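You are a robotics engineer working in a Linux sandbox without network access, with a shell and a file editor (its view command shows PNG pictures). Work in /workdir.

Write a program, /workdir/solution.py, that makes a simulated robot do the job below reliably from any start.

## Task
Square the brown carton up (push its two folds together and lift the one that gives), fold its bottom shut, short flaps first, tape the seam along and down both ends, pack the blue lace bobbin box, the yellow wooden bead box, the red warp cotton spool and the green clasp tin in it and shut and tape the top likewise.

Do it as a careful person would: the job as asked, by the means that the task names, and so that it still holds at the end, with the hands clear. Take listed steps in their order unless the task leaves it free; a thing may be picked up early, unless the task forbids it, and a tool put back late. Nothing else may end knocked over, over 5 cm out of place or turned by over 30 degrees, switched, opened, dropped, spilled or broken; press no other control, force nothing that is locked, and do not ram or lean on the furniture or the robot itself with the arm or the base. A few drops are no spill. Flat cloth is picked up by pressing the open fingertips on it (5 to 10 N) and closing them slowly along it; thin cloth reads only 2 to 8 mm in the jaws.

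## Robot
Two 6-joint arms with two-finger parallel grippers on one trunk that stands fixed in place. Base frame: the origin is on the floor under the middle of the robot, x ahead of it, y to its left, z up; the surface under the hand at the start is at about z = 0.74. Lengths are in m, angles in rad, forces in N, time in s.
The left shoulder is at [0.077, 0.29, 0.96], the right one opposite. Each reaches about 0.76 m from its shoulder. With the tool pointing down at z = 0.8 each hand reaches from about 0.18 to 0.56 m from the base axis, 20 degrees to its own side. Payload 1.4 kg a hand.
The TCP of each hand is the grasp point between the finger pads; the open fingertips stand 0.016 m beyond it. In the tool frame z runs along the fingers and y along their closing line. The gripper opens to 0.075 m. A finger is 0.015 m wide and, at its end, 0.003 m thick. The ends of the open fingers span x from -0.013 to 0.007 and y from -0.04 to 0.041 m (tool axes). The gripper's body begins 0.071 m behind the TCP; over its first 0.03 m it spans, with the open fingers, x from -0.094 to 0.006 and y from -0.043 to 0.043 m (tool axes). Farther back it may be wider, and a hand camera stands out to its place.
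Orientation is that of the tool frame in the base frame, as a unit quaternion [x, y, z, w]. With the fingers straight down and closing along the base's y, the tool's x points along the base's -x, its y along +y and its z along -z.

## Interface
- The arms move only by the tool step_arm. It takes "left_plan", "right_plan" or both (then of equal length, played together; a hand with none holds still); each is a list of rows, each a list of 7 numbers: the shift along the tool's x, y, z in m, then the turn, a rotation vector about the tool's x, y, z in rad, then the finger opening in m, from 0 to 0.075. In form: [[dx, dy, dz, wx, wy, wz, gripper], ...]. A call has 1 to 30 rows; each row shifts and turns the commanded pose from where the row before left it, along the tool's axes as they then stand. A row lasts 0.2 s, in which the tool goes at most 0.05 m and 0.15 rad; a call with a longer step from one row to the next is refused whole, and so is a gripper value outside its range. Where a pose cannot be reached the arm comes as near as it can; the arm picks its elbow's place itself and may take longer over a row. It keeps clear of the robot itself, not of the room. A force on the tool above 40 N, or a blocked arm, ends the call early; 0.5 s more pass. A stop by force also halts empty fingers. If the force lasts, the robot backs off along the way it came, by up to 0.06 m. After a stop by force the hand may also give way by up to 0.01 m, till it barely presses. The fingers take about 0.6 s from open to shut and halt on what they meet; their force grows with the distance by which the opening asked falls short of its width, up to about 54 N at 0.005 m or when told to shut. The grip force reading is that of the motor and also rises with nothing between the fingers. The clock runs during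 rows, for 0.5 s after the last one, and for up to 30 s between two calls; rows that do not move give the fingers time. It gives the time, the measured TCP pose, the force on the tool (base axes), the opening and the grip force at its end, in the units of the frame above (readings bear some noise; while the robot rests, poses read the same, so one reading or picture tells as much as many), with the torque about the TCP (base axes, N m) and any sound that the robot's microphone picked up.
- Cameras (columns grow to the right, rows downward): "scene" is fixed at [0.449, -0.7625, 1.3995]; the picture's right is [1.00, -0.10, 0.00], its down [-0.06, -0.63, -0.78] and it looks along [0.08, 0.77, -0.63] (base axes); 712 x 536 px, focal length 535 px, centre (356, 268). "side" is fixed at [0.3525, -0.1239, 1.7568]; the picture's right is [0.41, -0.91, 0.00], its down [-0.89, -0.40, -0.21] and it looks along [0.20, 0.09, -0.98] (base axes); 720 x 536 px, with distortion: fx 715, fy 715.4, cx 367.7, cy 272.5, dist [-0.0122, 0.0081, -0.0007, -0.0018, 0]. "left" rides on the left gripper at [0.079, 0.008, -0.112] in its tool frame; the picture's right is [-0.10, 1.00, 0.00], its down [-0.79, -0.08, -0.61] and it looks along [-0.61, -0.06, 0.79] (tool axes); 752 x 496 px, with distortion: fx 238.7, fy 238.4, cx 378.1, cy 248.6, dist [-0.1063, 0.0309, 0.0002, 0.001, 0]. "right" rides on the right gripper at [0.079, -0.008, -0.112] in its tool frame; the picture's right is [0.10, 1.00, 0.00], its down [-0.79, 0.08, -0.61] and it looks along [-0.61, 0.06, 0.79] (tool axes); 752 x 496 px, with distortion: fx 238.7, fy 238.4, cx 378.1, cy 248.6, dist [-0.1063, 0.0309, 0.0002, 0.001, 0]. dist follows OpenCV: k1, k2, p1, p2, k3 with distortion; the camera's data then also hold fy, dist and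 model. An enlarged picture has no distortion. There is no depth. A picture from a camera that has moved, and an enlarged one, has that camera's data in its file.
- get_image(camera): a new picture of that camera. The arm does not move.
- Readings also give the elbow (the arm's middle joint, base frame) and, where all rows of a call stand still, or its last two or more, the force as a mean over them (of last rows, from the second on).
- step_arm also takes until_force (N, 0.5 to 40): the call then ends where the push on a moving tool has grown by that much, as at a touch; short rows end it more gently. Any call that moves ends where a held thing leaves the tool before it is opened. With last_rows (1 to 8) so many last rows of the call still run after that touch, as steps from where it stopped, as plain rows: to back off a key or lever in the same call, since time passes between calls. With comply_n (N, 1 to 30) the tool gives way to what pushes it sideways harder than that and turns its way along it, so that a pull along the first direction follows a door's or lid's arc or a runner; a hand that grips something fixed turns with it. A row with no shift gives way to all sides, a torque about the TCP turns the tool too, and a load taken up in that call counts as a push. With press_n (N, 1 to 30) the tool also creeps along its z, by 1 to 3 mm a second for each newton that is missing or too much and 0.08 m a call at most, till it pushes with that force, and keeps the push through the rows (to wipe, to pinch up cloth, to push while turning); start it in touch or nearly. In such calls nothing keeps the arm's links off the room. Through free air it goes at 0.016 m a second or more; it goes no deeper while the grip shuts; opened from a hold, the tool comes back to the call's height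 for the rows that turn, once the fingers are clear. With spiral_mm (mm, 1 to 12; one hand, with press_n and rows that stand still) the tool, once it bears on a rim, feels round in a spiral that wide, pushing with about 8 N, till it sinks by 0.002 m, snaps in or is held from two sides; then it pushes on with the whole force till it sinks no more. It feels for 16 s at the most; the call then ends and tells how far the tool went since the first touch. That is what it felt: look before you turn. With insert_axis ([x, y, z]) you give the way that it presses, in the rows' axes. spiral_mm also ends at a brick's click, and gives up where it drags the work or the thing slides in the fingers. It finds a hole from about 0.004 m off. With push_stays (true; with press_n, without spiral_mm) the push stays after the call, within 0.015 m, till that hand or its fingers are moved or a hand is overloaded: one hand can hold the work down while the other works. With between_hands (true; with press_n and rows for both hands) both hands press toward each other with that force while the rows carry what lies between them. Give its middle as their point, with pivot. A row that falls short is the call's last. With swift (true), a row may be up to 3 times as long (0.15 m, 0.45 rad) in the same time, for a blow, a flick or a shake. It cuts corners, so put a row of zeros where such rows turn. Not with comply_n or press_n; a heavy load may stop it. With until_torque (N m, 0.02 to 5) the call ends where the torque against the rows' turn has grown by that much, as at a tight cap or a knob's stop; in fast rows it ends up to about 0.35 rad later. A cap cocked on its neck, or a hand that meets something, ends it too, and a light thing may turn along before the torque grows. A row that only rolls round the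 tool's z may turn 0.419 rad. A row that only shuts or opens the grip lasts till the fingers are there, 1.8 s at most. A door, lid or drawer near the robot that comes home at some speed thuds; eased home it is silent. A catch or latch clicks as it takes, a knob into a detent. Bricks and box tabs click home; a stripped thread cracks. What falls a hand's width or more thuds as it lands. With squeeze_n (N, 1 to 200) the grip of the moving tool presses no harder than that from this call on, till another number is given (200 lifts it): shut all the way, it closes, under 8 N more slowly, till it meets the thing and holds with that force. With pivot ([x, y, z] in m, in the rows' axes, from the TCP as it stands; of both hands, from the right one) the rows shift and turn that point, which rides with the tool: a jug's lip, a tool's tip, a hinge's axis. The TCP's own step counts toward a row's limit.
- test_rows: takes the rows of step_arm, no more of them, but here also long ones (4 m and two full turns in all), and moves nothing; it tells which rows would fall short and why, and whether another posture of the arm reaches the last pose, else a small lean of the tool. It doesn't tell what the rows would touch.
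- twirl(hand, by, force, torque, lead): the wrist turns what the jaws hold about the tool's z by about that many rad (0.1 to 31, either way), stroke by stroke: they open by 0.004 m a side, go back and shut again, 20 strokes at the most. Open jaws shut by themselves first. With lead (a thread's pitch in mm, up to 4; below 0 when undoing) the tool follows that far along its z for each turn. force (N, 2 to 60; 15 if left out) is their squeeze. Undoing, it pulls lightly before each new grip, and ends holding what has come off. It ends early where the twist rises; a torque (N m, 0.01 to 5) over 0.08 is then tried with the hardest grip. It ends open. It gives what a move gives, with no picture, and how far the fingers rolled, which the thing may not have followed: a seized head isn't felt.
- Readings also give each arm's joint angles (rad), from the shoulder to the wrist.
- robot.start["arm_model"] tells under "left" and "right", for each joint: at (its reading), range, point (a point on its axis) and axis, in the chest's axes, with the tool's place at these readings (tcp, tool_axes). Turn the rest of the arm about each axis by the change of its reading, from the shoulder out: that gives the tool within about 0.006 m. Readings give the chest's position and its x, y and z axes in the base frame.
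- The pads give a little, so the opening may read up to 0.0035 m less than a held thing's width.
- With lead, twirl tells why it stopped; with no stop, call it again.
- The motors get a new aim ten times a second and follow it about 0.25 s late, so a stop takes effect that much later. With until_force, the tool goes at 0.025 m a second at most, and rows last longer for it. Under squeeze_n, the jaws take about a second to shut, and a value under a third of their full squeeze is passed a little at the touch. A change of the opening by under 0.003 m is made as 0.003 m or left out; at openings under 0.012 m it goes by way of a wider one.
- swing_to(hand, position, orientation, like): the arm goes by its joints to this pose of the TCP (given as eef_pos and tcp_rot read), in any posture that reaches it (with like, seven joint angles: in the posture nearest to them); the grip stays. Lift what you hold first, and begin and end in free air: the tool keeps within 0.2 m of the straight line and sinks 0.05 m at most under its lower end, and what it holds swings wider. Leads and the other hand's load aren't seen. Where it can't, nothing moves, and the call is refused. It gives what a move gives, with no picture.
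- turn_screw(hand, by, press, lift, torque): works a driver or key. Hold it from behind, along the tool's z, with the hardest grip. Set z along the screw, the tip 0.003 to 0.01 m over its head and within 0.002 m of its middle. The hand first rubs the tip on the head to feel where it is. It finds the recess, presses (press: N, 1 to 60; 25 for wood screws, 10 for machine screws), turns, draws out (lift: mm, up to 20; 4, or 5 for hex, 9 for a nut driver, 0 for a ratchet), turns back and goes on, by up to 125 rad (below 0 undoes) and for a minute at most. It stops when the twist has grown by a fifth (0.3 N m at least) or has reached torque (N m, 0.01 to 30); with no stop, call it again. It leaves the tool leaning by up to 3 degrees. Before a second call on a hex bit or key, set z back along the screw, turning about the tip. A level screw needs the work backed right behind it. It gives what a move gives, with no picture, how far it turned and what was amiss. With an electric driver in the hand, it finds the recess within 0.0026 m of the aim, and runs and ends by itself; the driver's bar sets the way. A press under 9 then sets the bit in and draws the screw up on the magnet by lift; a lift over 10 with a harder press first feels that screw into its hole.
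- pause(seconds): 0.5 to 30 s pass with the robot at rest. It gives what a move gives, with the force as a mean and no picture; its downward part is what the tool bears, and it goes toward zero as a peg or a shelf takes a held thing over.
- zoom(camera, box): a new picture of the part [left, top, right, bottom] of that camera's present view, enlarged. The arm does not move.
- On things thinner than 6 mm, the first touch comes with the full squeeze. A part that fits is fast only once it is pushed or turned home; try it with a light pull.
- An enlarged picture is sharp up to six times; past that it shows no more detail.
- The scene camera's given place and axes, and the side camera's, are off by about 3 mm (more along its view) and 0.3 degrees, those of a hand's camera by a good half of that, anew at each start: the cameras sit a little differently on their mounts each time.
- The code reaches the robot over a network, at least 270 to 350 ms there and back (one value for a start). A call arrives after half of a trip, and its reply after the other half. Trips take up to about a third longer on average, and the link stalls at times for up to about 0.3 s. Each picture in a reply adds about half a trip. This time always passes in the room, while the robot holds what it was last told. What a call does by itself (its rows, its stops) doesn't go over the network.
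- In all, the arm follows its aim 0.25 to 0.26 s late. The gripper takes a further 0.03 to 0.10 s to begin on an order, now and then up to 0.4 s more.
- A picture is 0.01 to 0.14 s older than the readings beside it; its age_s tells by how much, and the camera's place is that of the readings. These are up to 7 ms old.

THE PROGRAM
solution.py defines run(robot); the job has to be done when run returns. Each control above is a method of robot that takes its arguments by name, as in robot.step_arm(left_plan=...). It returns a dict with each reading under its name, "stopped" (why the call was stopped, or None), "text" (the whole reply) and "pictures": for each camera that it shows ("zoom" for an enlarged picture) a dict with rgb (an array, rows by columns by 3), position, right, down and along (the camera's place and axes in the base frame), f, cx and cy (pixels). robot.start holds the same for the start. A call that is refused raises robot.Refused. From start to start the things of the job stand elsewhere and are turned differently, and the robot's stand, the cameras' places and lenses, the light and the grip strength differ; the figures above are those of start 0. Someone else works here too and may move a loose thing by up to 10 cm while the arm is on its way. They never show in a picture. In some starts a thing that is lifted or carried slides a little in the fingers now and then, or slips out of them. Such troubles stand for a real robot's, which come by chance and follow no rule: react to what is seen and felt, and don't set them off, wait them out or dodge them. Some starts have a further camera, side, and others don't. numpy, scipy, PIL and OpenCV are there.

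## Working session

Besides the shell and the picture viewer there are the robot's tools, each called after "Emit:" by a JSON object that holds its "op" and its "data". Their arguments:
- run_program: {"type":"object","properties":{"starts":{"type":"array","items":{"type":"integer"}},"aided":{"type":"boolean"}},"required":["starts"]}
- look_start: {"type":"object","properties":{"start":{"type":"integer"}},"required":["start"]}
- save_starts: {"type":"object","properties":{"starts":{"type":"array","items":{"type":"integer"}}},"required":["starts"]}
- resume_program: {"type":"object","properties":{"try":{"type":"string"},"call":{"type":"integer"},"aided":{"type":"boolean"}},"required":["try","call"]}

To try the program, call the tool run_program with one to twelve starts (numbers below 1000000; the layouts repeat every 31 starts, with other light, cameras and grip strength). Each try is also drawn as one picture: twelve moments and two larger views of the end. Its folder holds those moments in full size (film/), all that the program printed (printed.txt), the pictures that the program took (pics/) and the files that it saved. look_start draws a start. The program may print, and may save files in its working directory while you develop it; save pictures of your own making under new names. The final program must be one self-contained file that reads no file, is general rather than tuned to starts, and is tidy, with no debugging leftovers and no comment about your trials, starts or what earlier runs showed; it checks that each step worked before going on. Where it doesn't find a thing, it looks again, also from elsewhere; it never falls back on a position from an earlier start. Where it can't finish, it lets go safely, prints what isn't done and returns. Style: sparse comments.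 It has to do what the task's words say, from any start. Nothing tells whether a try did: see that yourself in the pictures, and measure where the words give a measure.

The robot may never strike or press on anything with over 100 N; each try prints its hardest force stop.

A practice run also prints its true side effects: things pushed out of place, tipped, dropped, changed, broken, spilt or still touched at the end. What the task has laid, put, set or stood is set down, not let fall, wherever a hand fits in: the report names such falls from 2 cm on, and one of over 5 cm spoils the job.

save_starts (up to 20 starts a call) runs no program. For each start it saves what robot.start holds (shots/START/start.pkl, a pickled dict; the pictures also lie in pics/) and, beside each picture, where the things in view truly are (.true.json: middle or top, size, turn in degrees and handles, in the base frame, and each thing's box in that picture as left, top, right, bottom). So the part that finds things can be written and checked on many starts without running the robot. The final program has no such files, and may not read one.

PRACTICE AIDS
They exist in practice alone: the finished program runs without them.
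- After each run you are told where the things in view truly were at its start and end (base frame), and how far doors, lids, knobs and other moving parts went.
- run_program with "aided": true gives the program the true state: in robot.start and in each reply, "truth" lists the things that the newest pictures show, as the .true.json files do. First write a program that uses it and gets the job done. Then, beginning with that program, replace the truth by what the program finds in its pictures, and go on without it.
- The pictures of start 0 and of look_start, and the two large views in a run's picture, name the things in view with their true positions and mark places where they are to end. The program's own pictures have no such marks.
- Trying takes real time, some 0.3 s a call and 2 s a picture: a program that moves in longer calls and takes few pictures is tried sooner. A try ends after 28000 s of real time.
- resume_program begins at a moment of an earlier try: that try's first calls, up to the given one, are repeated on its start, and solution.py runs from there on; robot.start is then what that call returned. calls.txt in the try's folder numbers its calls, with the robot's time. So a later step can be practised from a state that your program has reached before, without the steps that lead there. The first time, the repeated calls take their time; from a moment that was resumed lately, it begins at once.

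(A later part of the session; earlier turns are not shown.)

View /tmp/m.png

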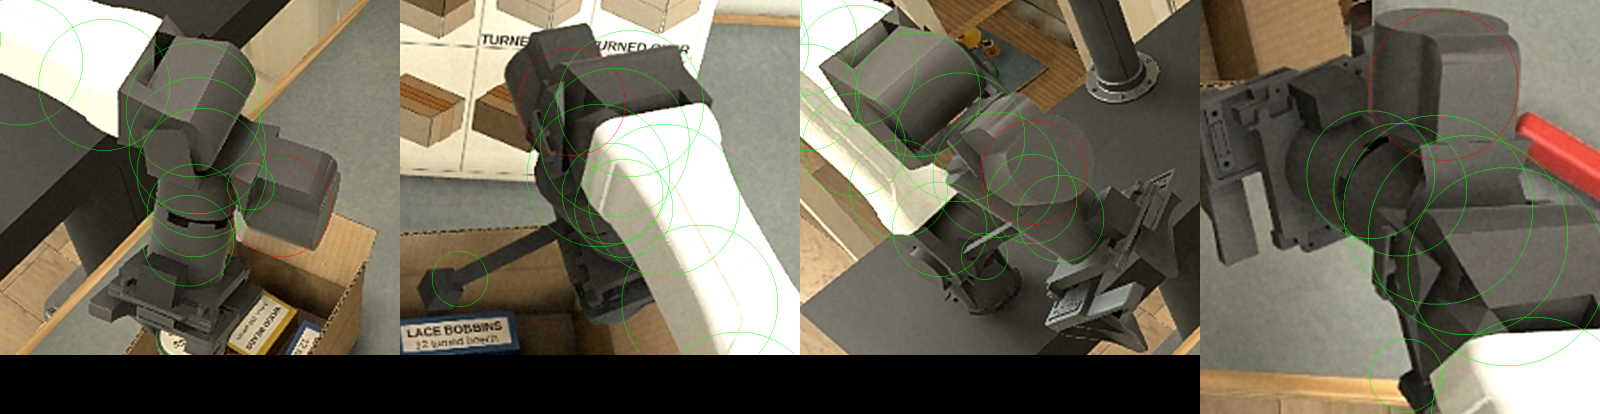

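```bash
cd /workdir; ls; ls src; wc -l src/*.py; cat src/build.sh; cat src/a_base.py src/b_arm.py src/c_geo.py
```

```text
__pycache__
dev
last.sh
logs.sh
pics
runs
shots
solution.py
src
st.py
start0
a_base.py
b_arm.py
build.sh
c_geo.py
cfg.py
d_eye.py
dev.py
e_find.py
f_carton.py
f_things.py
fake.py
g_square.py
h_fold.py
i_tape.py
j_turn.py
k_pack.py
l_job.py
lib.py
old
x_job.py
x_t.py
x_t2.py
   117 src/a_base.py
   200 src/b_arm.py
   100 src/c_geo.py
     1 src/cfg.py
   293 src/d_eye.py
   190 src/dev.py
   181 src/e_find.py
   144 src/f_carton.py
   142 src/f_things.py
    65 src/fake.py
    97 src/g_square.py
    74 src/h_fold.py
   107 src/i_tape.py
   122 src/j_turn.py
   117 src/k_pack.py
   124 src/l_job.py
    66 src/lib.py
    16 src/x_job.py
     8 src/x_t.py
    38 src/x_t2.py
  2202 total
#!/bin/bash
# build.sh [-r RUN NAME] files...
cd /workdir/src
CK="CK = None"
if [ "$1" = "-r" ]; then d=$(ls -d /workdir/runs/$2* | head -1); CK="CK = '$(cat $d/ck_$3.txt)'"; echo $(basename $d) $(grep "MARK $3 " $d/log.txt); shift 3; fi
{ cat [a-w]_*.py; for f in "$@"; do cat $f; done; echo; echo "$CK"; } > ../solution.py
python3 -m py_compile ../solution.py
import numpy as np
import cv2
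from scipy import ndimage
from scipy.linalg import block_diag
from scipy.optimize import differential_evolution
from scipy.spatial import ConvexHull
from scipy.spatial.transform import Rotation as Rot

TABLE = 0.74
UP = np.array([0.0, 0.0, 1.0])
HANDS = ('left', 'right')
OPEN = 0.075
TIP = 0.016
rad = np.radians


class Trouble(Exception):
    pass


def vec(*a):
    return np.array(a, float)


def unit(v):
    v = np.asarray(v, float)
    return v / np.linalg.norm(v)


def rot(axis, angle):
    return Rot.from_rotvec(unit(axis) * angle).as_matrix()


def frame(z, x):
    """Tool axes with the fingers along z and the camera side as near to x as can be."""
    z = unit(z)
    x = unit(np.asarray(x, float) - z * (z @ x))
    return np.column_stack([x, np.cross(z, x), z])


def heading(a):
    return vec(np.cos(a), np.sin(a), 0)


def bearing(v):
    return np.arctan2(v[1], v[0])


def wrap(a, period=2 * np.pi):
    return (a + period / 2) % period - period / 2


def mix(a, b, angle):
    return np.cos(angle) * a + np.sin(angle) * b


def cheapest(cost, *bounds):
    found = differential_evolution(lambda x: cost(*x), bounds, popsize=9, maxiter=30, tol=0.02, seed=0, polish=False)
    return found.x, found.fun


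class Pose:
    def __init__(self, p, R):
        self.p = np.array(p, float)
        self.R = np.array(R, float)

    def __mul__(self, o):
        return Pose(self.p + self.R @ o.p, self.R @ o.R)

    def __call__(self, x):
        return np.asarray(x, float) @ self.R.T + self.p

    def inv(self):
        return Pose(-self.R.T @ self.p, self.R.T)

    def shifted(self, d):
        return Pose(self.p + d, self.R)

    def back(self, d):
        return Pose(self.p - d * self.R[:, 2], self.R)

    def turned(self, axis, angle, about=None):
        r = rot(axis, angle)
        c = self.p if about is None else np.asarray(about, float)
        return Pose(c + r @ (self.p - c), r @ self.R)

    def toward(self, o, t):
        w = Rot.from_matrix(self.R.T @ o.R).as_rotvec()
        return Pose(self.p + t * (o.p - self.p), self.R @ Rot.from_rotvec(t * w).as_matrix())

    def gap(self, o):
        return np.linalg.norm(o.p - self.p), Rot.from_matrix(self.R.T @ o.R).magnitude()

    def near(self, o, distance, degrees):
        return (np.array(self.gap(o)) < (distance, rad(degrees))).all()

    @property
    def yaw(self):
        return bearing(self.R[:, 0])


def flat_pose(p, yaw):
    return Pose(p, rot(UP, yaw))


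def on_table(x):
    return flat_pose((x[0], x[1], TABLE), x[2])


def numbers(pose):
    return vec(pose.p[0], pose.p[1], pose.yaw)


def tip_pose(tip, z, x):
    return Pose(tip, frame(z, x)).back(TIP)


# ---------------------------------------------------------------- arms

SIDE = {'left': -1, 'right': 1}
UPPER, FORE, CRANK = 0.264, np.hypot(0.245, 0.06), np.arctan2(0.06, 0.245)
LINK, REACH, OFFSET = 0.074, 0.1663, 0.044
LOW = vec(-2.583, -1.536, 0.035, -1.536, 0.035, -2.059)
HIGH = vec(3.019, 2.059, 3.054, 1.536, 3.107, 2.059)
STIFFNESS = vec(320, 320, 320, 18, 12, 10)
LEVEL = np.array([[0, 0, 1], [0, 1, 0], [-1, 0, 0.0]])


def shoulder(hand):
    return vec(0.06, -0.3 * SIDE[hand], 0.96)


def rot_y(a):
    c, s = np.cos(a), np.sin(a)
    return np.array([[c, 0, s], [0, 1, 0], [-s, 0, c]])


def rot_z(a):
    c, s = np.cos(a), np.sin(a)
    return np.array([[c, -s, 0], [s, c, 0], [0, 0, 1]])


def joints(hand, pose):
    """Joint angles for a tool pose, and how far they are from the nearest limit."""
    s = SIDE[hand]
    w = pose((-OFFSET, 0, -REACH)) - shoulder(hand)
    azimuth = bearing(w)
    local = rot_z(-azimuth) @ pose.R
    z = local[:, 2]
    yaw = np.arcsin(np.clip(z[1], -1, 1))
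    pitch = wrap(np.arctan2(-z[2], z[0]) - 1) + 1
    roll = bearing(((rot_y(pitch) @ rot_z(yaw) @ LEVEL).T @ local)[:, 0])
    a, b = np.hypot(w[0], w[1]) - 0.02 - LINK * np.cos(pitch), w[2] + LINK * np.sin(pitch)
    d = np.hypot(a, b)
    bend = np.arccos(np.clip((d * d - UPPER ** 2 - FORE ** 2) / (2 * UPPER * FORE), -1, 0.98))
    lean = np.arctan2(a, b) - np.arctan2(FORE * np.sin(bend), UPPER + FORE * np.cos(bend))
    q = vec(s * azimuth, lean, bend + CRANK, pitch - lean - bend - CRANK + np.pi / 2, np.pi / 2 - s * yaw, s * roll)
    return q, min((q - LOW).min(), (HIGH - q).min(), 8 * (UPPER + FORE - 0.008 - d))


def chain(hand, q):
    """Elbow, pitch joint, wrist and tool pose for joint angles."""
    s = SIDE[hand]
    pitch = q[1] + q[2] + q[3] - np.pi / 2
    out = heading(s * q[0])
    elbow = shoulder(hand) + 0.02 * out + UPPER * mix(UP, out, q[1])
    knuckle = elbow + FORE * mix(UP, out, q[1] + q[2] - CRANK)
    wrist = knuckle + LINK * mix(out, -UP, pitch)
    R = rot_z(s * q[0]) @ rot_y(pitch) @ rot_z(s * (np.pi / 2 - q[4])) @ LEVEL @ rot_z(s * q[5])
    return elbow, knuckle, wrist, Pose(wrist + R @ (OFFSET, 0, REACH), R)


def tool(hand, q):
    return chain(hand, q)[3]


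def margin(hand, poses):
    return min(joints(hand, p)[1] for p in poses)


def eased(hand, pose, room=rad(8)):
    """The pose, pitched about the fingertips as little as it takes to lie well within reach."""
    across = np.cross(UP, pose.p - shoulder(hand))
    options = [pose.turned(across, rad(a), pose((0, 0, TIP))) for a in sorted(range(-60, 61, 2), key=abs)]
    return max(options, key=lambda p: min(joints(hand, p)[1], room))


def within_reach(hand, pose):
    return pose if joints(hand, pose)[1] > rad(1) else eased(hand, pose, rad(2))


def leaning(hand, pose, force, at=None):
    """The command under which the soft arm, held at pose, pushes with force at a point."""
    q = joints(hand, pose)[0]
    local = pose.inv()(pose((0, 0, TIP)) if at is None else at)
    here = tool(hand, q)(local)
    torque = vec(*[(tool(hand, q + 1e-4 * e)(local) - here) @ force / 1e-4 for e in np.eye(6)])
    return tool(hand, q + torque / STIFFNESS)


def actual(hand, pose, fault):
    """Where a hand truly is, given its reading and its faults: joint zeros, shoulder shift and tool shift."""
    true = tool(hand, joints(hand, pose)[0] + fault[:6])
    return Pose(true(fault[9:]) + fault[6:9], true.R)


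def nominal(hand, pose, fault):
    q = joints(hand, Pose(pose(-fault[9:]) - fault[6:9], pose.R))[0] - fault[:6]
    return tool(hand, np.clip(q, np.maximum(LOW + 0.025, vec(-9, -9, CRANK + 0.2, -9, -9, -9)), HIGH - 0.025))


class Arms:
    """Moves the hands by true poses."""

    def __init__(self, robot):
        self.robot = robot
        self.state = robot.start
        self.fault = {h: np.zeros(12) for h in HANDS}
        self.sent = {h: self.reading(h) for h in HANDS}
        self.cmd = dict(self.sent)
        self.grip = {h: OPEN for h in HANDS}
        self.astray = set()
        self.held = {}
        self.heard = ''

    def reading(self, hand):
        return Pose(self.state[hand + '_eef_pos'], Rot.from_quat(self.state[hand + '_tcp_rot']).as_matrix())

    def read(self, hand):
        return actual(hand, self.reading(hand), self.fault[hand])

    def force(self, hand):
        return np.array(self.state[hand + '_ft_force'])

    def opening(self, hand):
        return self.state[hand + '_opening']

    def correct(self, hand, fault):
        self.fault[hand] = fault
        self.cmd[hand] = actual(hand, self.sent[hand], fault)

    def send(self, track, **options):
        plans = {}
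        for h, poses in track.items():
            steps = [a.inv() * b for a, b in zip([self.sent[h]] + poses, poses)]
            plans[h + '_plan'] = [[*map(float, s.p), *map(float, Rot.from_matrix(s.R).as_rotvec()), float(self.grip[h])]
                                  for s in steps]
            self.sent[h] = poses[-1]
        self.state = self.robot.step_arm(**plans, **options)
        stopped = self.state['stopped']
        self.heard += self.state.get('heard') or ''
        for h in HANDS:
            if stopped or h + ' hand out of reach' in self.state['text']:
                self.sent[h] = self.reading(h)
                self.astray.add(h)
            self.cmd[h] = actual(h, self.sent[h], self.fault[h])
        for h, (name, width, _, _) in list(self.held.items()):
            if self.opening(h) < width - 0.012:
                del self.held[h]
                raise Trouble(f'the {name} slipped from the fingers')
        if stopped:
            raise Trouble(f'an arm was stopped ({stopped})')

    def follow(self, ways, between, step, turn, grip, rest, **options):
        self.grip.update(grip or {})
        for h in grip or {}:
            ways.setdefault(h, [self.cmd[h]])
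        track, last = {h: [self.sent[h]] for h in ways}, dict(self.cmd)
        for k in range(max(map(len, ways.values()))):
            goals = {h: within_reach(h, w[min(k, len(w) - 1)]) for h, w in ways.items()}
            legs = {h: between(h, last[h], goals[h]) for h in ways}
            n = 1
            while True:
                rows = {h: track[h][-1:] + [nominal(h, leg(i / n), self.fault[h]) for i in range(1, n + 1)] for h, leg in legs.items()}
                worst = max(max(d / step, a / turn) for r in rows.values() for d, a in map(Pose.gap, r, r[1:]))
                if worst <= 1.0001:
                    break
                if n > 150:
                    raise Trouble('no smooth way for an arm')
                n = max(n + 1, int(n * worst))
            last = goals
            for h in ways:
                track[h] += rows[h][1:]
        track = {h: t[1:] + t[-1:] * rest for h, t in track.items()}
        for i in range(0, max(map(len, track.values())), 30):
            self.send({h: t[i:i + 30] for h, t in track.items()}, **options)

    @staticmethod
    def ways(left, right):
        return {h: [w] if isinstance(w, Pose) else list(w) for h, w in zip(HANDS, (left, right)) if w is not None}

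    def move(self, left=None, right=None, step=0.025, turn=0.12, grip=None, rest=0, **options):
        """Straight legs through the given poses; both hands keep in step."""
        self.follow(self.ways(left, right), lambda h, a, b: lambda t: a.toward(b, t), step, turn, grip, rest, **options)

    def travel(self, left=None, right=None, step=0.048, turn=0.145, grip=None, rest=0, **options):
        """Like move, with each leg even in the joint angles."""
        def between(h, a, b):
            qa, qb = joints(h, a)[0], joints(h, b)[0]
            return lambda t: a if t == 0 else b if t == 1 else tool(h, qa + t * (qb - qa))
        self.follow(self.ways(left, right), between, step, turn, grip, rest, **options)

    def reset(self, hand):
        """In free air: makes the robot's commanded pose a known one again."""
        pose = self.reading(hand)
        self.state = self.robot.swing_to(hand=hand, position=pose.p.tolist(),
                                         orientation=Rot.from_matrix(pose.R).as_quat().tolist(),
                                         like=list(self.state[hand + '_joint angles']))
        self.sent[hand] = pose
        self.correct(hand, self.fault[hand])
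        self.astray.discard(hand)

    def pause(self, seconds):
        self.state = self.robot.pause(seconds=seconds)

    def jaws(self, hand, opening, squeeze=200):
        self.move(grip={hand: opening}, rest=2, squeeze_n=squeeze)


# ---------------------------------------------------------------- room for the hands

PLATFORM = flat_pose((-0.03, 0, 0.8), 0), (0.2, 0.43, 0.05)
NOTHING = np.zeros((0, 4))


def hand_balls(opening=0.0):
    """The hand as balls (x, y, z, radius) in the tool frame."""
    balls = []
    for s in (-1, 1):
        y = s * opening / 2
        balls += [(x, y + s * r, z, r) for z, r, xs in ((0.013, 0.002, (0.005, -0.011)), (-0.005, 0.0045, (0.003, -0.013)),
                                                        (-0.025, 0.0075, (0, -0.02)), (-0.045, 0.011, (-0.004, -0.035)),
                                                        (-0.062, 0.014, (-0.008, -0.035, -0.064))) for x in xs]
        balls += [(x, s * 0.031, -0.085, 0.013) for x in (-0.006, -0.044, -0.082)]
    balls += [(x, 0, -0.085, 0.013) for x in (-0.006, -0.082)]
    balls += [(-0.044, 0, z, 0.033) for z in (-0.115, -0.14)] + [(-0.044, 0, -0.17, 0.045)]
    balls += [(0.079, 0, -0.112, 0.02), (0.05, 0, -0.12, 0.008), (0.025, 0, -0.127, 0.008), (0, 0, -0.133, 0.008)]
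    return np.array(balls)


def placed(pose, balls):
    return np.column_stack([pose(balls[:, :3]), balls[:, 3]])


def arm_balls(hand, pose, opening=0.0, load=NOTHING):
    elbow, knuckle, wrist, _ = chain(hand, joints(hand, pose)[0])
    links = [(*(knuckle + t * (elbow - knuckle)), 0.042) for t in np.linspace(0, 1, 5)] + [(*(knuckle + wrist) / 2, 0.045)]
    links += [(*(elbow + t * (shoulder(hand) - elbow)), 0.045) for t in (0.2, 0.4, 0.6, 0.8, 1)]
    return np.vstack([placed(pose, hand_balls(opening)), placed(pose, load), links])


def clear_of_box(balls, pose, half):
    d = np.abs(pose.inv()(balls[:, :3])) - half
    return (np.linalg.norm(np.maximum(d, 0), axis=1) + np.minimum(d.max(axis=1), 0) - balls[:, 3]).min()


def clear_of_balls(a, b):
    return (np.linalg.norm(a[:, None, :3] - b[None, :, :3], axis=2) - a[:, None, 3] - b[None, :, 3]).min()


def clear_of_room(balls, boxes):
    return min([(balls[:, 2] - balls[:, 3]).min() - TABLE] + [clear_of_box(balls, *b) for b in boxes])


def route(hand, start, goal, boxes, other, opening, load):
    """Poses to pass on the way, even in the joint angles, that keep clear of the boxes and the other arm."""
    def room(pose):
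        balls = arm_balls(hand, pose, opening, load)
        return min(clear_of_room(balls, boxes), clear_of_balls(balls, other))

    ends = [(p.p, room(p)) for p in (start, goal)]

    def worst(way):
        q = [joints(hand, p)[0] for p in [start] + way]
        found = 1.0
        for a, b in zip(q, q[1:]):
            for t in np.linspace(0, 1, 3 + int(np.abs(b - a).max() / 0.12))[1:]:
                pose = tool(hand, a + t * (b - a))
                need = min([0.035] + [c + 0.25 * np.linalg.norm(pose.p - p) - 0.004 for p, c in ends])
                found = min(found, room(pose) - need)
        return found

    def lifted(pose, up, home):
        return eased(hand, pose.shifted(up * UP + home * unit((shoulder(hand) - pose.p) * (1, 1, 0))))

    options = [[goal]]
    for up, home in (0.05, 0), (0.1, 0), (0.15, 0.03), (0.2, 0.06), (0.1, 0.1), (0.25, 0.1):
        top = max(start.p[2], goal.p[2]) + up - 0.05
        a, b = [lifted(p, max(top - p.p[2], up / 2), home) for p in (start, goal)]
        middle = lifted(tool(hand, (joints(hand, start)[0] + joints(hand, goal)[0]) / 2), up, home)
        options += [w for w in ([middle, goal], [a, goal], [b, goal], [a, b, goal], [a, middle, b, goal]) if margin(hand, w[:-1]) > 0]
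    best, most = None, -1.0
    for way in options:
        found = worst(way)
        if found > most:
            best, most = way, found
        if most >= 0:
            break
    return best, most


def go(A, boxes, grip=None, **goals):
    """Takes the hands through free air to their goals."""
    ways = {}
    for h, goal in goals.items():
        other = HANDS[1 - HANDS.index(h)]
        balls = np.vstack([arm_balls(other, p, A.grip[other], A.load[other]) for p in (A.cmd[other], goals.get(other, A.cmd[other]))])
        ways[h], room = route(h, A.cmd[h], goal, boxes, balls, max(A.grip[h], (grip or {}).get(h, 0)), A.load[h])
        mine = arm_balls(h, goal, (grip or {}).get(h, A.grip[h]))
        ends = clear_of_room(mine, boxes), clear_of_balls(mine, arm_balls(other, goals.get(other, A.cmd[other]), A.grip[other]))
        if room < -0.003 or ends[0] < 0.008 or ends[1] < 0.03:
            log('   !!route', h, len(ways[h]), round(room, 3), np.round(ends, 3))
    if ways:
        A.travel(**ways, grip=grip)
    for h in A.astray & set(goals):
        A.reset(h)
        A.travel(**{h: goals[h]})
```

```bash
cd /workdir; cat src/d_eye.py src/e_find.py
```

```text
# ---------------------------------------------------------------- pictures

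def camera_pose(pic):
    return Pose(pic['position'], Rot.from_matrix(np.column_stack([pic['right'], pic['down'], pic['along']])).as_matrix())


def nudge(x):
    return Pose(x[:3], Rot.from_rotvec(x[3:6]).as_matrix())


class View:
    """A picture, with colours scaled to make the table grey, and the balls that hide parts of it."""

    def __init__(self, pic, pose, balls, name='', slack=(0.002, 0.007)):
        self.pose, self.balls, self.name, self.slack = pose, balls, name, np.repeat(slack, 3)
        self.focal = vec(pic['f'], pic.get('fy', pic['f']))
        self.centre = vec(pic['cx'], pic['cy']) - 0.5
        self.dist = pic.get('dist', (0,) * 5)
        self.rgb = np.asarray(pic['rgb'], np.float32)
        spots = np.array([(x, y, TABLE) for x in np.arange(0.33, 0.63, 0.015) for y in np.arange(-0.55, 0.4, 0.015)])
        colours = self.sample(self.rgb, self.project(spots[self.sees(spots)])) + 1
        colours = colours[np.abs(np.log(colours / colours[:, 1:2])).max(axis=1) < 0.3]
        self.grey = np.median(colours, axis=0) if len(colours) > 15 else vec(110, 115, 110)

    def project(self, points, pose=None):
        q = (pose or self.pose).inv()(points)
        xy = q[..., :2] / np.maximum(q[..., 2:], 0.3 * np.linalg.norm(q, axis=-1, keepdims=True))
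        k1, k2, p1, p2, k3 = self.dist
        r = (xy ** 2).sum(axis=-1, keepdims=True)
        xy = xy * (1 + r * (k1 + r * (k2 + r * k3)) + 2 * xy @ vec(p2, p1)[:, None]) + r * vec(p2, p1)
        return xy * self.focal + self.centre

    def colours(self, points):
        return self.sample(self.rgb, self.project(points)) / self.grey

    def sees(self, points):
        uv = self.project(points)
        inside = ((uv > 3) & (uv < vec(*self.rgb.shape[1::-1]) - 4)).all(axis=1)
        rays = points - self.pose.p
        length = np.linalg.norm(rays, axis=1, keepdims=True)
        centres = self.balls[:, :3] - self.pose.p
        along = rays / length @ centres.T
        hidden = (along > 0) & (along < length) & ((centres ** 2).sum(axis=1) - along ** 2 < self.balls[:, 3] ** 2)
        return inside & ~hidden.any(axis=1) & (rays @ self.pose.R[:, 2] > 0.35 * length[:, 0])

    @staticmethod
    def sample(image, uv):
        if not uv.size:
            return np.zeros(uv.shape[:-1] + image.shape[2:])
        grid = uv.reshape(len(uv), -1, 2).astype(np.float32)
        return cv2.remap(image, grid, None, cv2.INTER_LINEAR, borderMode=cv2.BORDER_REPLICATE).reshape(uv.shape[:-1] + image.shape[2:])


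def struck(planes, origin, rays):
    """Where rays enter a convex solid, in ray lengths; infinite for a miss."""
    slope = rays @ planes[:, :3].T
    t = -(planes[:, :3] @ origin + planes[:, 3]) / np.where(np.abs(slope) < 1e-12, 1e-12, slope)
    enter, leave = np.where(slope < 0, t, 0).max(axis=1), np.where(slope < 0, np.inf, t).min(axis=1)
    return np.where(enter < leave, enter, np.inf)


def outline(view, pose, solids, others=(), spacing=4):
    """Points on the outline of convex solids, as weights of their corners, and the outward direction in the picture."""
    eye, corners = pose.p, np.vstack(solids)
    hulls = [ConvexHull(s) for s in solids]
    ends, shares, outs, first = [], [], [], 0
    for solid, hull in zip(solids, hulls):
        front = hull.equations[:, :3] @ eye + hull.equations[:, 3] > 0
        for face, k in zip(*np.nonzero(front[:, None] & ~front[hull.neighbors])):
            pair = np.delete(hull.simplices[face], k)
            a, b = solid[pair] - eye
            n = int(np.linalg.norm(unit(a) - unit(b)) * view.focal[0] / spacing + 0.6)
            out = unit(np.cross(a, b))
            ends += [first + pair] * n
            shares += list((np.arange(n) + 0.5) / max(n, 1))
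            outs += [out * np.sign(out @ (eye - solid.mean(axis=0)))] * n
        first += len(solid)
    weights = np.zeros((len(ends), len(corners)))
    if not ends:
        return weights, np.zeros((0, 2))
    ends, shares = np.array(ends), np.array(shares)
    weights[np.arange(len(ends))[:, None], ends] = np.column_stack([1 - shares, shares])
    points = weights @ corners
    beside = points - eye + np.array(outs) * np.linalg.norm(points - eye, axis=1, keepdims=True) * 1.2 / view.focal[0]
    keep = view.sees(view.pose(pose.inv()(points)))
    for hull in hulls:
        keep &= np.isinf(struck(hull.equations, eye, beside))
    for solid in others:
        keep &= struck(ConvexHull(solid).equations, eye, beside) > 0.97
    uv = view.project(points, pose)
    along = view.project(points + 0.01 * (corners[ends[:, 1]] - corners[ends[:, 0]]), pose) - uv
    normal = along[:, ::-1] * (1, -1) / (np.linalg.norm(along, axis=1, keepdims=True) + 1e-12)
    normal *= np.sign(((view.project(eye + beside, pose) - uv) * normal).sum(axis=1, keepdims=True))
    return weights[keep], normal[keep]


def edge_profiles(view, uv, normal, paint, reach):
    """How much the picture looks like an outer edge of that paint, at half-pixel steps across the outline."""
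    steps = np.arange(-reach - 2, reach + 2.1, 0.5)
    spots = uv[:, None] + steps[:, None] * normal[:, None]
    side = normal[:, None, ::-1] * (1, -1)
    colour = sum(view.sample(view.rgb, spots + k * side) for k in (-1.3, 0, 1.3)) / 3 / view.grey
    hue = paint.level((colour[:, 2:] + colour[:, :-2]) / 2)
    gate = ndimage.maximum_filter1d(hue[:, :-6] - hue[:, 6:], 7, axis=1)
    rise = np.linalg.norm(colour[:, 2:-6] + colour[:, 3:-5] - colour[:, 5:-3] - colour[:, 6:-2], axis=2)
    return np.clip((gate - 0.15) / 0.25, 0, 1) * (rise / (ndimage.maximum_filter1d(rise, 7, axis=1) + 1e-6)) ** 4


class Fit:
    """Fits numbers, and a little slack in each camera's place, to outlines in pictures.

    shapes(x) lists (solids, paint, other solids); place(x, view) is that view's camera pose."""

    def __init__(self, views, shapes, guess, spread, place=lambda x, view: view.pose):
        self.views, self.shapes, self.place, self.size = views, shapes, place, len(guess)
        self.guess = np.concatenate([guess, np.zeros(6 * len(views))])
        self.spread = np.concatenate([spread] + [v.slack for v in views])
        self.all = self.guess.copy()
        self.error = np.array(spread, float)
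        self.hits = self.counts = np.zeros((len(views), 1))

    @property
    def x(self):
        return self.all[:self.size]

    @property
    def support(self):
        return self.hits.sum() / (self.counts.sum() + 10)

    def slack(self, k):
        return self.all[self.size + 6 * k:self.size + 6 * k + 6]

    def camera(self, k, x=None):
        return self.place(self.x if x is None else x, self.views[k]) * nudge(self.slack(k))

    def linearise(self, reach):
        tried = [self.x] + list(self.x + 1e-3 * np.diag(self.spread[:self.size]))
        shapes = [self.shapes(x) for x in tried]
        corners = [np.vstack([s for solids, _, _ in parts for s in solids]) for parts in shapes]
        slopes, edges, owners = [], [], []
        for k, view in enumerate(self.views):
            pose = self.camera(k)
            marks = [outline(view, pose, solids, others) for solids, _, others in shapes[0]]
            weights, normals = block_diag(*[w for w, _ in marks]), np.vstack([n for _, n in marks])
            part = np.repeat(np.arange(len(marks)), [len(n) for _, n in marks])
            points = weights @ corners[0]
            uv = view.project(points, pose)
            shifted = [view.project(weights @ c, self.camera(k, x)) for c, x in zip(corners[1:], tried[1:])]
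            shifted += [view.project(points, pose * nudge(1e-3 * d)) for d in np.diag(view.slack)]
            slope = np.zeros((len(uv), len(self.all)))
            slope[:, np.r_[:self.size, self.size + 6 * k:self.size + 6 * k + 6]] = ((np.array(shifted) - uv) * normals).sum(axis=2).T * 1e3
            slopes.append(slope)
            edges += [edge_profiles(view, uv[part == i], normals[part == i], paint, reach) for i, (_, paint, _) in enumerate(shapes[0])]
            owners.append(part + k * len(marks))
        return np.vstack(slopes), np.vstack(edges), np.concatenate(owners), len(shapes[0])

    def improve(self, reach, search=False):
        slopes, edges, owners, parts = self.linearise(reach)
        count, size = slopes.shape
        steps = np.arange(-reach, reach + 0.1, 0.5)
        known = (self.all - self.guess) / self.spread

        def struck_edges(moves, blur):
            wide = ndimage.maximum_filter1d(edges, 2 * int(2 * blur) + 1, axis=1)
            index = np.rint((moves @ slopes.T + reach) * 2).astype(int)
            return wide[np.arange(count), np.clip(index, 0, len(steps) - 1)] * ((index >= 0) & (index < len(steps)))

        def descend(move, widest):
            for width in np.geomspace(widest, 1.0, 8):
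                pull = edges * np.exp(-0.5 * ((steps - (slopes @ move)[:, None]) / width) ** 2)
                mass = pull.sum(axis=1) + 1e-9
                weight = mass / (mass + 1) / (3 + width ** 2)
                normal = slopes.T * weight @ slopes + np.eye(size)
                move = np.linalg.solve(normal, slopes.T @ (weight * (pull @ steps) / mass) - known)
            return move, normal

        tries = [descend(np.zeros(size), reach / 3)]
        if search and count:
            moves = np.zeros((3000, size))
            moves[:, :self.size] = np.random.default_rng(0).normal(size=(3000, self.size)) - known[:self.size]
            best = np.argsort(-struck_edges(moves, reach / 10).sum(axis=1))[:6]
            tries += [descend(m, reach / 8 + 1) for m in moves[best]]
        moves = np.array([m for m, _ in tries])
        hits = struck_edges(moves, 1)
        k = np.argmax(hits.sum(axis=1) - 1.5 * ((moves + known) ** 2).sum(axis=1))
        self.all = self.all + moves[k] * self.spread
        self.error = (np.sqrt(np.diag(np.linalg.inv(tries[k][1]))) * self.spread)[:self.size]
        self.hits, self.counts = [np.bincount(owners, w, len(self.views) * parts).reshape(-1, parts) for w in (hits[k], None)]
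        return self

    def solve(self, reach=30):
        return self.improve(reach, True).improve(max(reach // 3, 6), True).improve(5)


# ---------------------------------------------------------------- shapes

def hue_and_depth(colours):
    mean = colours.mean(axis=-1, keepdims=True)
    chroma = (colours - mean) / (mean + 0.08)
    return np.arctan2(chroma @ (0, 0.866, -0.866), chroma @ (1, -0.5, -0.5)), np.linalg.norm(chroma, axis=-1)


class Paint:
    """A range of hues (degrees) and saturations, against the table's grey."""

    def __init__(self, hue, width, least, most=9):
        self.hue, self.width, self.least, self.most = rad(hue), rad(width), least, most
        self.tint = 1.15 * np.cos(self.hue - rad([0, 120, 240]))

    def level(self, colours):
        return colours @ self.tint / (colours.mean(axis=-1) + 0.075)

    def covers(self, colours):
        hue, depth = hue_and_depth(colours)
        return (np.abs(wrap(hue - self.hue)) < self.width) & (depth > self.least) & (depth < self.most)


class Label:
    def level(self, colours):
        return 0.7 * np.log(colours[..., 0] + 0.05)


GREY = Paint(0, 181, -1, 0.16)
BROWN, TAPE, CARD, YELLOW = Paint(30, 10, 0.2, 0.52), Paint(28, 8, 0.52), Paint(30, 12, 0.2), Paint(45, 9, 0.45)
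RED, GREEN, BLUE = Paint(2, 13, 0.45), Paint(135, 35, 0.2), Paint(-141, 25, 0.2)
CUBE = np.array([(x, y, z) for x in (-1, 1) for y in (-1, 1) for z in (-1, 1)], float)


def block(centre, half):
    return CUBE * half + centre


def drum(centre, radius, half, bevel=0.0, sides=14):
    rings = [(radius, half - bevel)] + [(radius - bevel, half)] * (bevel > 0)
    return np.array([heading(2 * np.pi * k / sides) * r * 1.012 + s * z * UP for k in range(sides) for r, z in rings for s in (-1, 1)]) + centre


def flat_carton():
    def sheet(length, a, b):
        return np.array([(x, y, z + t) for x in (-length, length) for y, z in (a, b) for t in (-0.0015, 0.0015)])
    return [sheet(0.12, (-0.028, 0.0015), (0.17, 0.0015)), sheet(0.117, (-0.17, 0.0065), (-0.032, 0.0017)),
            sheet(0.117, (0.032, 0.0095), (0.17, 0.0047)), sheet(0.12, (-0.17, 0.01), (0.028, 0.01))]


ITEMS = {'blue lace bobbin box': (BLUE, (0.115, 0.04, 0.028)), 'yellow wooden bead box': (YELLOW, (0.075, 0.05, 0.036)),
         'red warp cotton spool': (RED, (0.047, 0.047, 0.043)), 'green clasp tin': (GREEN, (0.049, 0.049, 0.035))}
ROUND = [name for name, (_, size) in ITEMS.items() if size[0] == size[1]]
GUN_MIDDLE = flat_pose((0.1415, -0.0505, 0.029), 0)


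def item_shape(name):
    length, width, height = ITEMS[name][1]
    if name not in ROUND:
        return block((0, 0, height / 2), vec(length, width, height) / 2)
    return drum((0, 0, height / 2), width / 2 - 0.0005, height / 2, 0.004 if 'spool' in name else 0.0)


def gun_parts():
    """Roll and handle; the origin is the roller's middle, x runs from the handle to it."""
    roll = drum((-0.105, 0.058, -0.0005), 0.0525, 0.0262, sides=20)
    handle = block((-0.23, 0.0334, 0.002), (0.0646, 0.009, 0.015))
    return [([roll], TAPE, [handle]), ([handle], RED, [roll])]


def moved(pose, parts):
    return [([pose(s) for s in solids], paint, [pose(s) for s in others]) for solids, paint, others in parts]


def item_parts(name):
    if 'tin' in name:
        return [([item_shape(name)], GREEN, []), ([drum((0, 0, 0.035), 0.0218, 0.0002)], Label(), [])]
    return [([item_shape(name)], ITEMS[name][0], [])]


def flaps(end, angles):
    """Boxes for the flaps at +x, -x (the long ones), +y and -y, each turned inward by its angle."""
    boxes = []
    for out, angle in zip(np.array([(1, 0, 0), (-1, 0, 0), (0, 1, 0), (0, -1, 0)]), angles):
        hinge = out * (0.07, 0.1, 0) + (end * (0.05 - 0.003 * abs(out[1])) - 0.05) * UP
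        axes = np.column_stack([mix(end * UP, -out, angle), np.cross(UP, out), mix(out, end * UP, angle)])
        boxes.append((Pose(hinge + 0.035 * axes[:, 0], axes), vec(0.035, 0.098 if out[0] else 0.067, 0.0015)))
    return boxes


def open_carton(skew, upper, lower):
    """The origin is the middle of the upper rim and y runs along the seam."""
    solids = [block((0, 0, -0.05), (0.0715, 0.1015, 0.0485))] + [p(CUBE * half) for p, half in flaps(1, upper) + flaps(-1, lower)]
    return [([s @ np.array([[np.cos(skew), np.sin(skew), 0], [0, 1, 0], [0, 0, 1]]) for s in solids], BROWN, [])]


SHAPES = {'carton': [(flat_carton(), BROWN, [])], 'gun': moved(GUN_MIDDLE, gun_parts()), **{name: item_parts(name) for name in ITEMS}}


# ---------------------------------------------------------------- finding things

CELL = 0.005
GRID = np.stack(np.meshgrid(np.arange(0.1, 0.95, CELL), np.arange(-0.8, 0.6, CELL), indexing='ij'), axis=-1)
FAULT_SPREAD = vec(0.008, 0.015, 0.02, 0.035, 0.025, 0.045, 0.008, 0.008, 0.008, 0.004, 0.004, 0.004)
SURVEY = {'left': rad([(26, 8, 94, 62, 86, -51), (-1, 10, 109, 44, 54, -87), (81, 9, 134, 36, 145, -93),
                       (75, -1, 140, 13, 136, -83), (-8, -23, 147, 44, 40, 87), (37, 27, 86, 54, 90, 40)]),
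          'right': rad([(18, 10, 100, 59, 94, -33), (7, 5, 124, 33, 77, -85), (62, -29, 147, 58, 139, -102),
                        (40, -7, 114, 61, 130, 14), (-15, 31, 88, 76, 52, 93), (-30, -2, 151, 8, 39, 96)])}


class Plan:
    """The table from above, put together from several views."""

    def __init__(self, views, height=0.02):
        points = np.dstack([GRID, np.full(GRID.shape[:2], TABLE + height)])
        self.colours = [v.colours(points) for v in views]
        self.weights = [v.sees(points.reshape(-1, 3)).reshape(GRID.shape[:2]) * v.focal[0] ** 2 * max(v.pose.p[2] - TABLE - height, 0)
                        / np.linalg.norm(points - v.pose.p, axis=2) ** 3 for v in views]

    def share(self, test):
        return (sum(w * test(c) for c, w in zip(self.colours, self.weights)) / (sum(self.weights) + 1e-9)).astype(np.float32)

    def spots(self, parts, period=np.pi, many=3):
        """The likeliest places of a thing on the grey table, best first."""
        parts = [(np.vstack(solids), self.share(paint.covers)) for solids, paint, _ in parts if isinstance(paint, Paint)]
        span = int(max(np.linalg.norm(corners[:, :2], axis=1).max() for corners, _ in parts) / CELL) + 6
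        yaws = np.arange(0, period, rad(6 if span > 25 else 18))
        scores = np.zeros((len(yaws), *GRID.shape[:2]))
        for score, yaw in zip(scores, yaws):
            for corners, share in parts:
                inside = np.zeros((2 * span + 1,) * 2, np.uint8)
                corners = flat_pose((0, 0, 0), yaw)(corners)[:, 1::-1] / CELL + span
                cv2.fillConvexPoly(inside, cv2.convexHull(np.rint(corners).astype(np.int32)), 1)
                around = cv2.dilate(inside, np.ones((11, 11))) - inside
                score += cv2.filter2D(share, -1, inside / inside.sum() - around / around.sum(), borderType=cv2.BORDER_CONSTANT)
        best = scores.max(axis=0) * np.minimum(ndimage.uniform_filter(self.share(GREY.covers), 2 * span + 9) / 0.35, 1)
        peaks = np.argwhere((best == ndimage.maximum_filter(best, 15)) & (best > 0.04))
        peaks = sorted(map(tuple, peaks), key=lambda p: -best[p])[:many]
        log('   spots', [(GRID[p], round(best[p], 2)) for p in peaks])
        return [on_table((*GRID[p], yaws[scores[:, p[0], p[1]].argmax()])) for p in peaks]


def slots_side(views, pose):
    """The flat carton's pose, turned so that the slots of its upper layer lie on its left half."""
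    def darkness(y):
        total = 0
        for v in views:
            line = pose([(x, y, 0.01) for x in (-0.11, -0.09, -0.07, 0.07, 0.09, 0.11)])
            across = line[v.sees(line)][:, None] + np.arange(-0.012, 0.0121, 0.001)[:, None] * pose.R[:, 1]
            light = v.sample(v.rgb, v.project(across))[..., 0]
            total += (1 - light.min(axis=1) / (np.median(light, axis=1) + 1)).sum()
        return total
    return pose if darkness(0.03) > darkness(-0.03) else pose.turned(UP, np.pi)


def locate(views, parts, guess, spread=(0.015, 0.15), reach=24):
    fit = Fit(views, lambda x: moved(flat_pose((x[0], x[1], guess.p[2]), x[2]), parts), numbers(guess), np.repeat(spread, (2, 1))).solve(reach)
    return flat_pose((*fit.x[:2], guess.p[2]), fit.x[2]), fit


def find(views, name, plan=None):
    """The thing's pose on the table, or None."""
    plan = plan or Plan(views)
    best, most = None, 0.4
    for guess in plan.spots(SHAPES[name], 2 * np.pi if name == 'gun' else np.pi):
        pose, fit = locate(views, SHAPES[name], guess, (0.012, 0.2))
        if name == 'carton':
            pose, fit = locate(views, SHAPES[name], slots_side(views, pose), (0.005, 0.03), 8)
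        log('   find', name, numbers(pose), round(fit.support, 2), int(fit.hits.sum()))
        if fit.support > most and fit.hits.sum() > 15:
            best, most = pose, fit.support
        if most > 0.6:
            break
    return best


def table_map(views, things):
    """For each cell of the grid, how far inside the table's open top it lies."""
    top = (Plan(views, 0).share(lambda c: GREY.covers(c) & (np.abs(np.log(c[..., 1] + 0.01)) < 0.45)) > 0.5).astype(np.uint8)
    for name, pose in things.items():
        corners = pose(np.vstack([s for solids, _, _ in SHAPES[name] for s in solids]))[:, :2]
        outline = cv2.convexHull(np.rint((corners - GRID[0, 0])[:, ::-1] / CELL).astype(np.int32))
        cv2.polylines(cv2.fillConvexPoly(top, outline, 1), [outline], True, 1, 5)
    top = ndimage.binary_opening(ndimage.binary_fill_holes(top), iterations=3)
    return ndimage.distance_transform_edt(top) * CELL


class Robot(Arms):
    """The arms and the cameras, and where the things are."""

    def __init__(self, robot):
        super().__init__(robot)
        pictures = robot.start['pictures']
        self.mount = {h: self.reading(h).inv() * camera_pose(pictures[h]) for h in HANDS}
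        self.fixed = {c: (camera_pose(p), (0.003, 0.005)) for c, p in pictures.items() if c not in HANDS}
        self.things, self.packed, self.doubts = {}, {}, []
        self.carton = self.table = self.home = None
        self.load = {h: NOTHING for h in HANDS}

    def view(self, camera, pic):
        balls = {h: arm_balls(h, self.read(h), self.opening(h), self.load[h]) for h in HANDS}
        if camera in self.fixed:
            pose, slack = self.fixed[camera]
            return View(pic, pose, np.vstack(list(balls.values())) + (0, 0, 0, 0.018), camera, slack)
        pose = self.read(camera) * self.mount[camera]
        own = balls.pop(camera)
        own = own[np.linalg.norm(own[:, :3] - pose.p, axis=1) > own[:, 3] + 0.078] + (0, 0, 0, 0.008)
        view = View(pic, pose, np.vstack([own, balls.popitem()[1] + (0, 0, 0, 0.018)]), camera)
        view.reading = self.reading(camera)
        return view

    def look(self, *cameras):
        return [self.view(c, self.robot.get_image(camera=c)['pictures'][c]) for c in cameras]

    def aim(self, view, fault):
        return actual(view.name, view.reading, fault) * self.mount[view.name]

    def adopt(self, hand, fault, views):
        self.correct(hand, fault)
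        for v in views:
            if v.name == hand:
                pose = self.aim(v, fault)
                v.balls, v.pose = placed(pose * v.pose.inv(), v.balls), pose

    def calibrate(self, views):
        """Finds the things, and from their outlines in all views the faults of the arms."""
        carton = Plan(views, 0.01).spots(SHAPES['carton'])
        if not carton:
            raise Trouble('no flat carton is in sight')
        x, spread = numbers(carton[0]), (0.012, 0.012, 0.06)
        for h in 'right', 'left':
            fit = Fit([v for v in views if v.name == h or v.name in self.fixed], lambda x: moved(on_table(x), SHAPES['carton']),
                      np.r_[x, np.zeros(12)], np.r_[spread, FAULT_SPREAD],
                      lambda x, v: self.aim(v, x[3:]) if v.name == h else v.pose).solve(42)
            log('   arm', h, fit.x, fit.support)
            x, spread = fit.x[:3], (0.004, 0.004, 0.015)
            self.adopt(h, fit.x[3:], views)
        plan = Plan(views)
        found = {name: pose for name in SHAPES if (pose := find(views, name, plan))}
        if 'carton' not in found:
            raise Trouble('the flat carton is not seen clearly')
        faults = lambda x, h: x[12:24] if h == 'right' else x[:12]
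        fit = Fit(views, lambda x: [p for k, name in enumerate(found) for p in moved(on_table(x[24 + 3 * k:]), SHAPES[name])],
                  np.r_[np.zeros(24), np.ravel([numbers(p) for p in found.values()])],
                  np.r_[FAULT_SPREAD, FAULT_SPREAD, (0.02, 0.02, 0.1) * len(found)],
                  lambda x, v: self.aim(v, faults(x, v.name)) if v.name in HANDS else v.pose)
        fit.all[:24] = np.r_[self.fault['left'], self.fault['right']]
        fit.improve(12).improve(6).improve(4)
        log('   all', fit.x[:12], fit.x[12:24], round(fit.support, 2), (fit.hits.sum(axis=1) / (fit.counts.sum(axis=1) + 1)).round(2))
        for h in HANDS:
            self.adopt(h, faults(fit.x, h), views)
        for k, v in enumerate(views):
            if v.name in self.fixed:
                self.fixed[v.name] = fit.camera(k), (0.0015, 0.0015)
        self.things.update({name: on_table(fit.x[24 + 3 * k:]) for k, name in enumerate(found)})
        self.table = table_map(views, self.things)

    def feel(self, **poses):
        """Lowers the fingertips onto the table, and corrects their length by the height at which they bear."""
        self.move(**{h: p.shifted(0.008 * UP) for h, p in poses.items()}, step=0.02)
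        for depth in np.arange(0.002, 0.025, 0.005):
            self.move(**{h: p.shifted(-depth * UP) for h, p in poses.items()}, rest=1)
            for h in [h for h, p in poses.items() if self.read(h).p[2] - p.p[2] + depth > 0.0055]:
                tips = placed(self.read(h), hand_balls(self.opening(h)))
                longer = ((tips[:, 2] - tips[:, 3]).min() - TABLE) / -poses.pop(h).R[2, 2]
                log('   longer', h, longer)
                self.mount[h] = self.mount[h].shifted((0, 0, -longer))
                self.correct(h, self.fault[h] + longer * np.eye(12)[11])
            if not poses:
                return
        raise Trouble('a fingertip found no table to stand on')

    def survey(self):
        views = [self.view(c, pic) for c, pic in self.robot.start['pictures'].items()]
        for left, right in zip(SURVEY['left'], SURVEY['right']):
            go(self, [PLATFORM, (flat_pose((0.5, 0, TABLE), 0), (0.5, 0.8, 0.06))], left=tool('left', left), right=tool('right', right))
            views += self.look(*HANDS)
        return views
```

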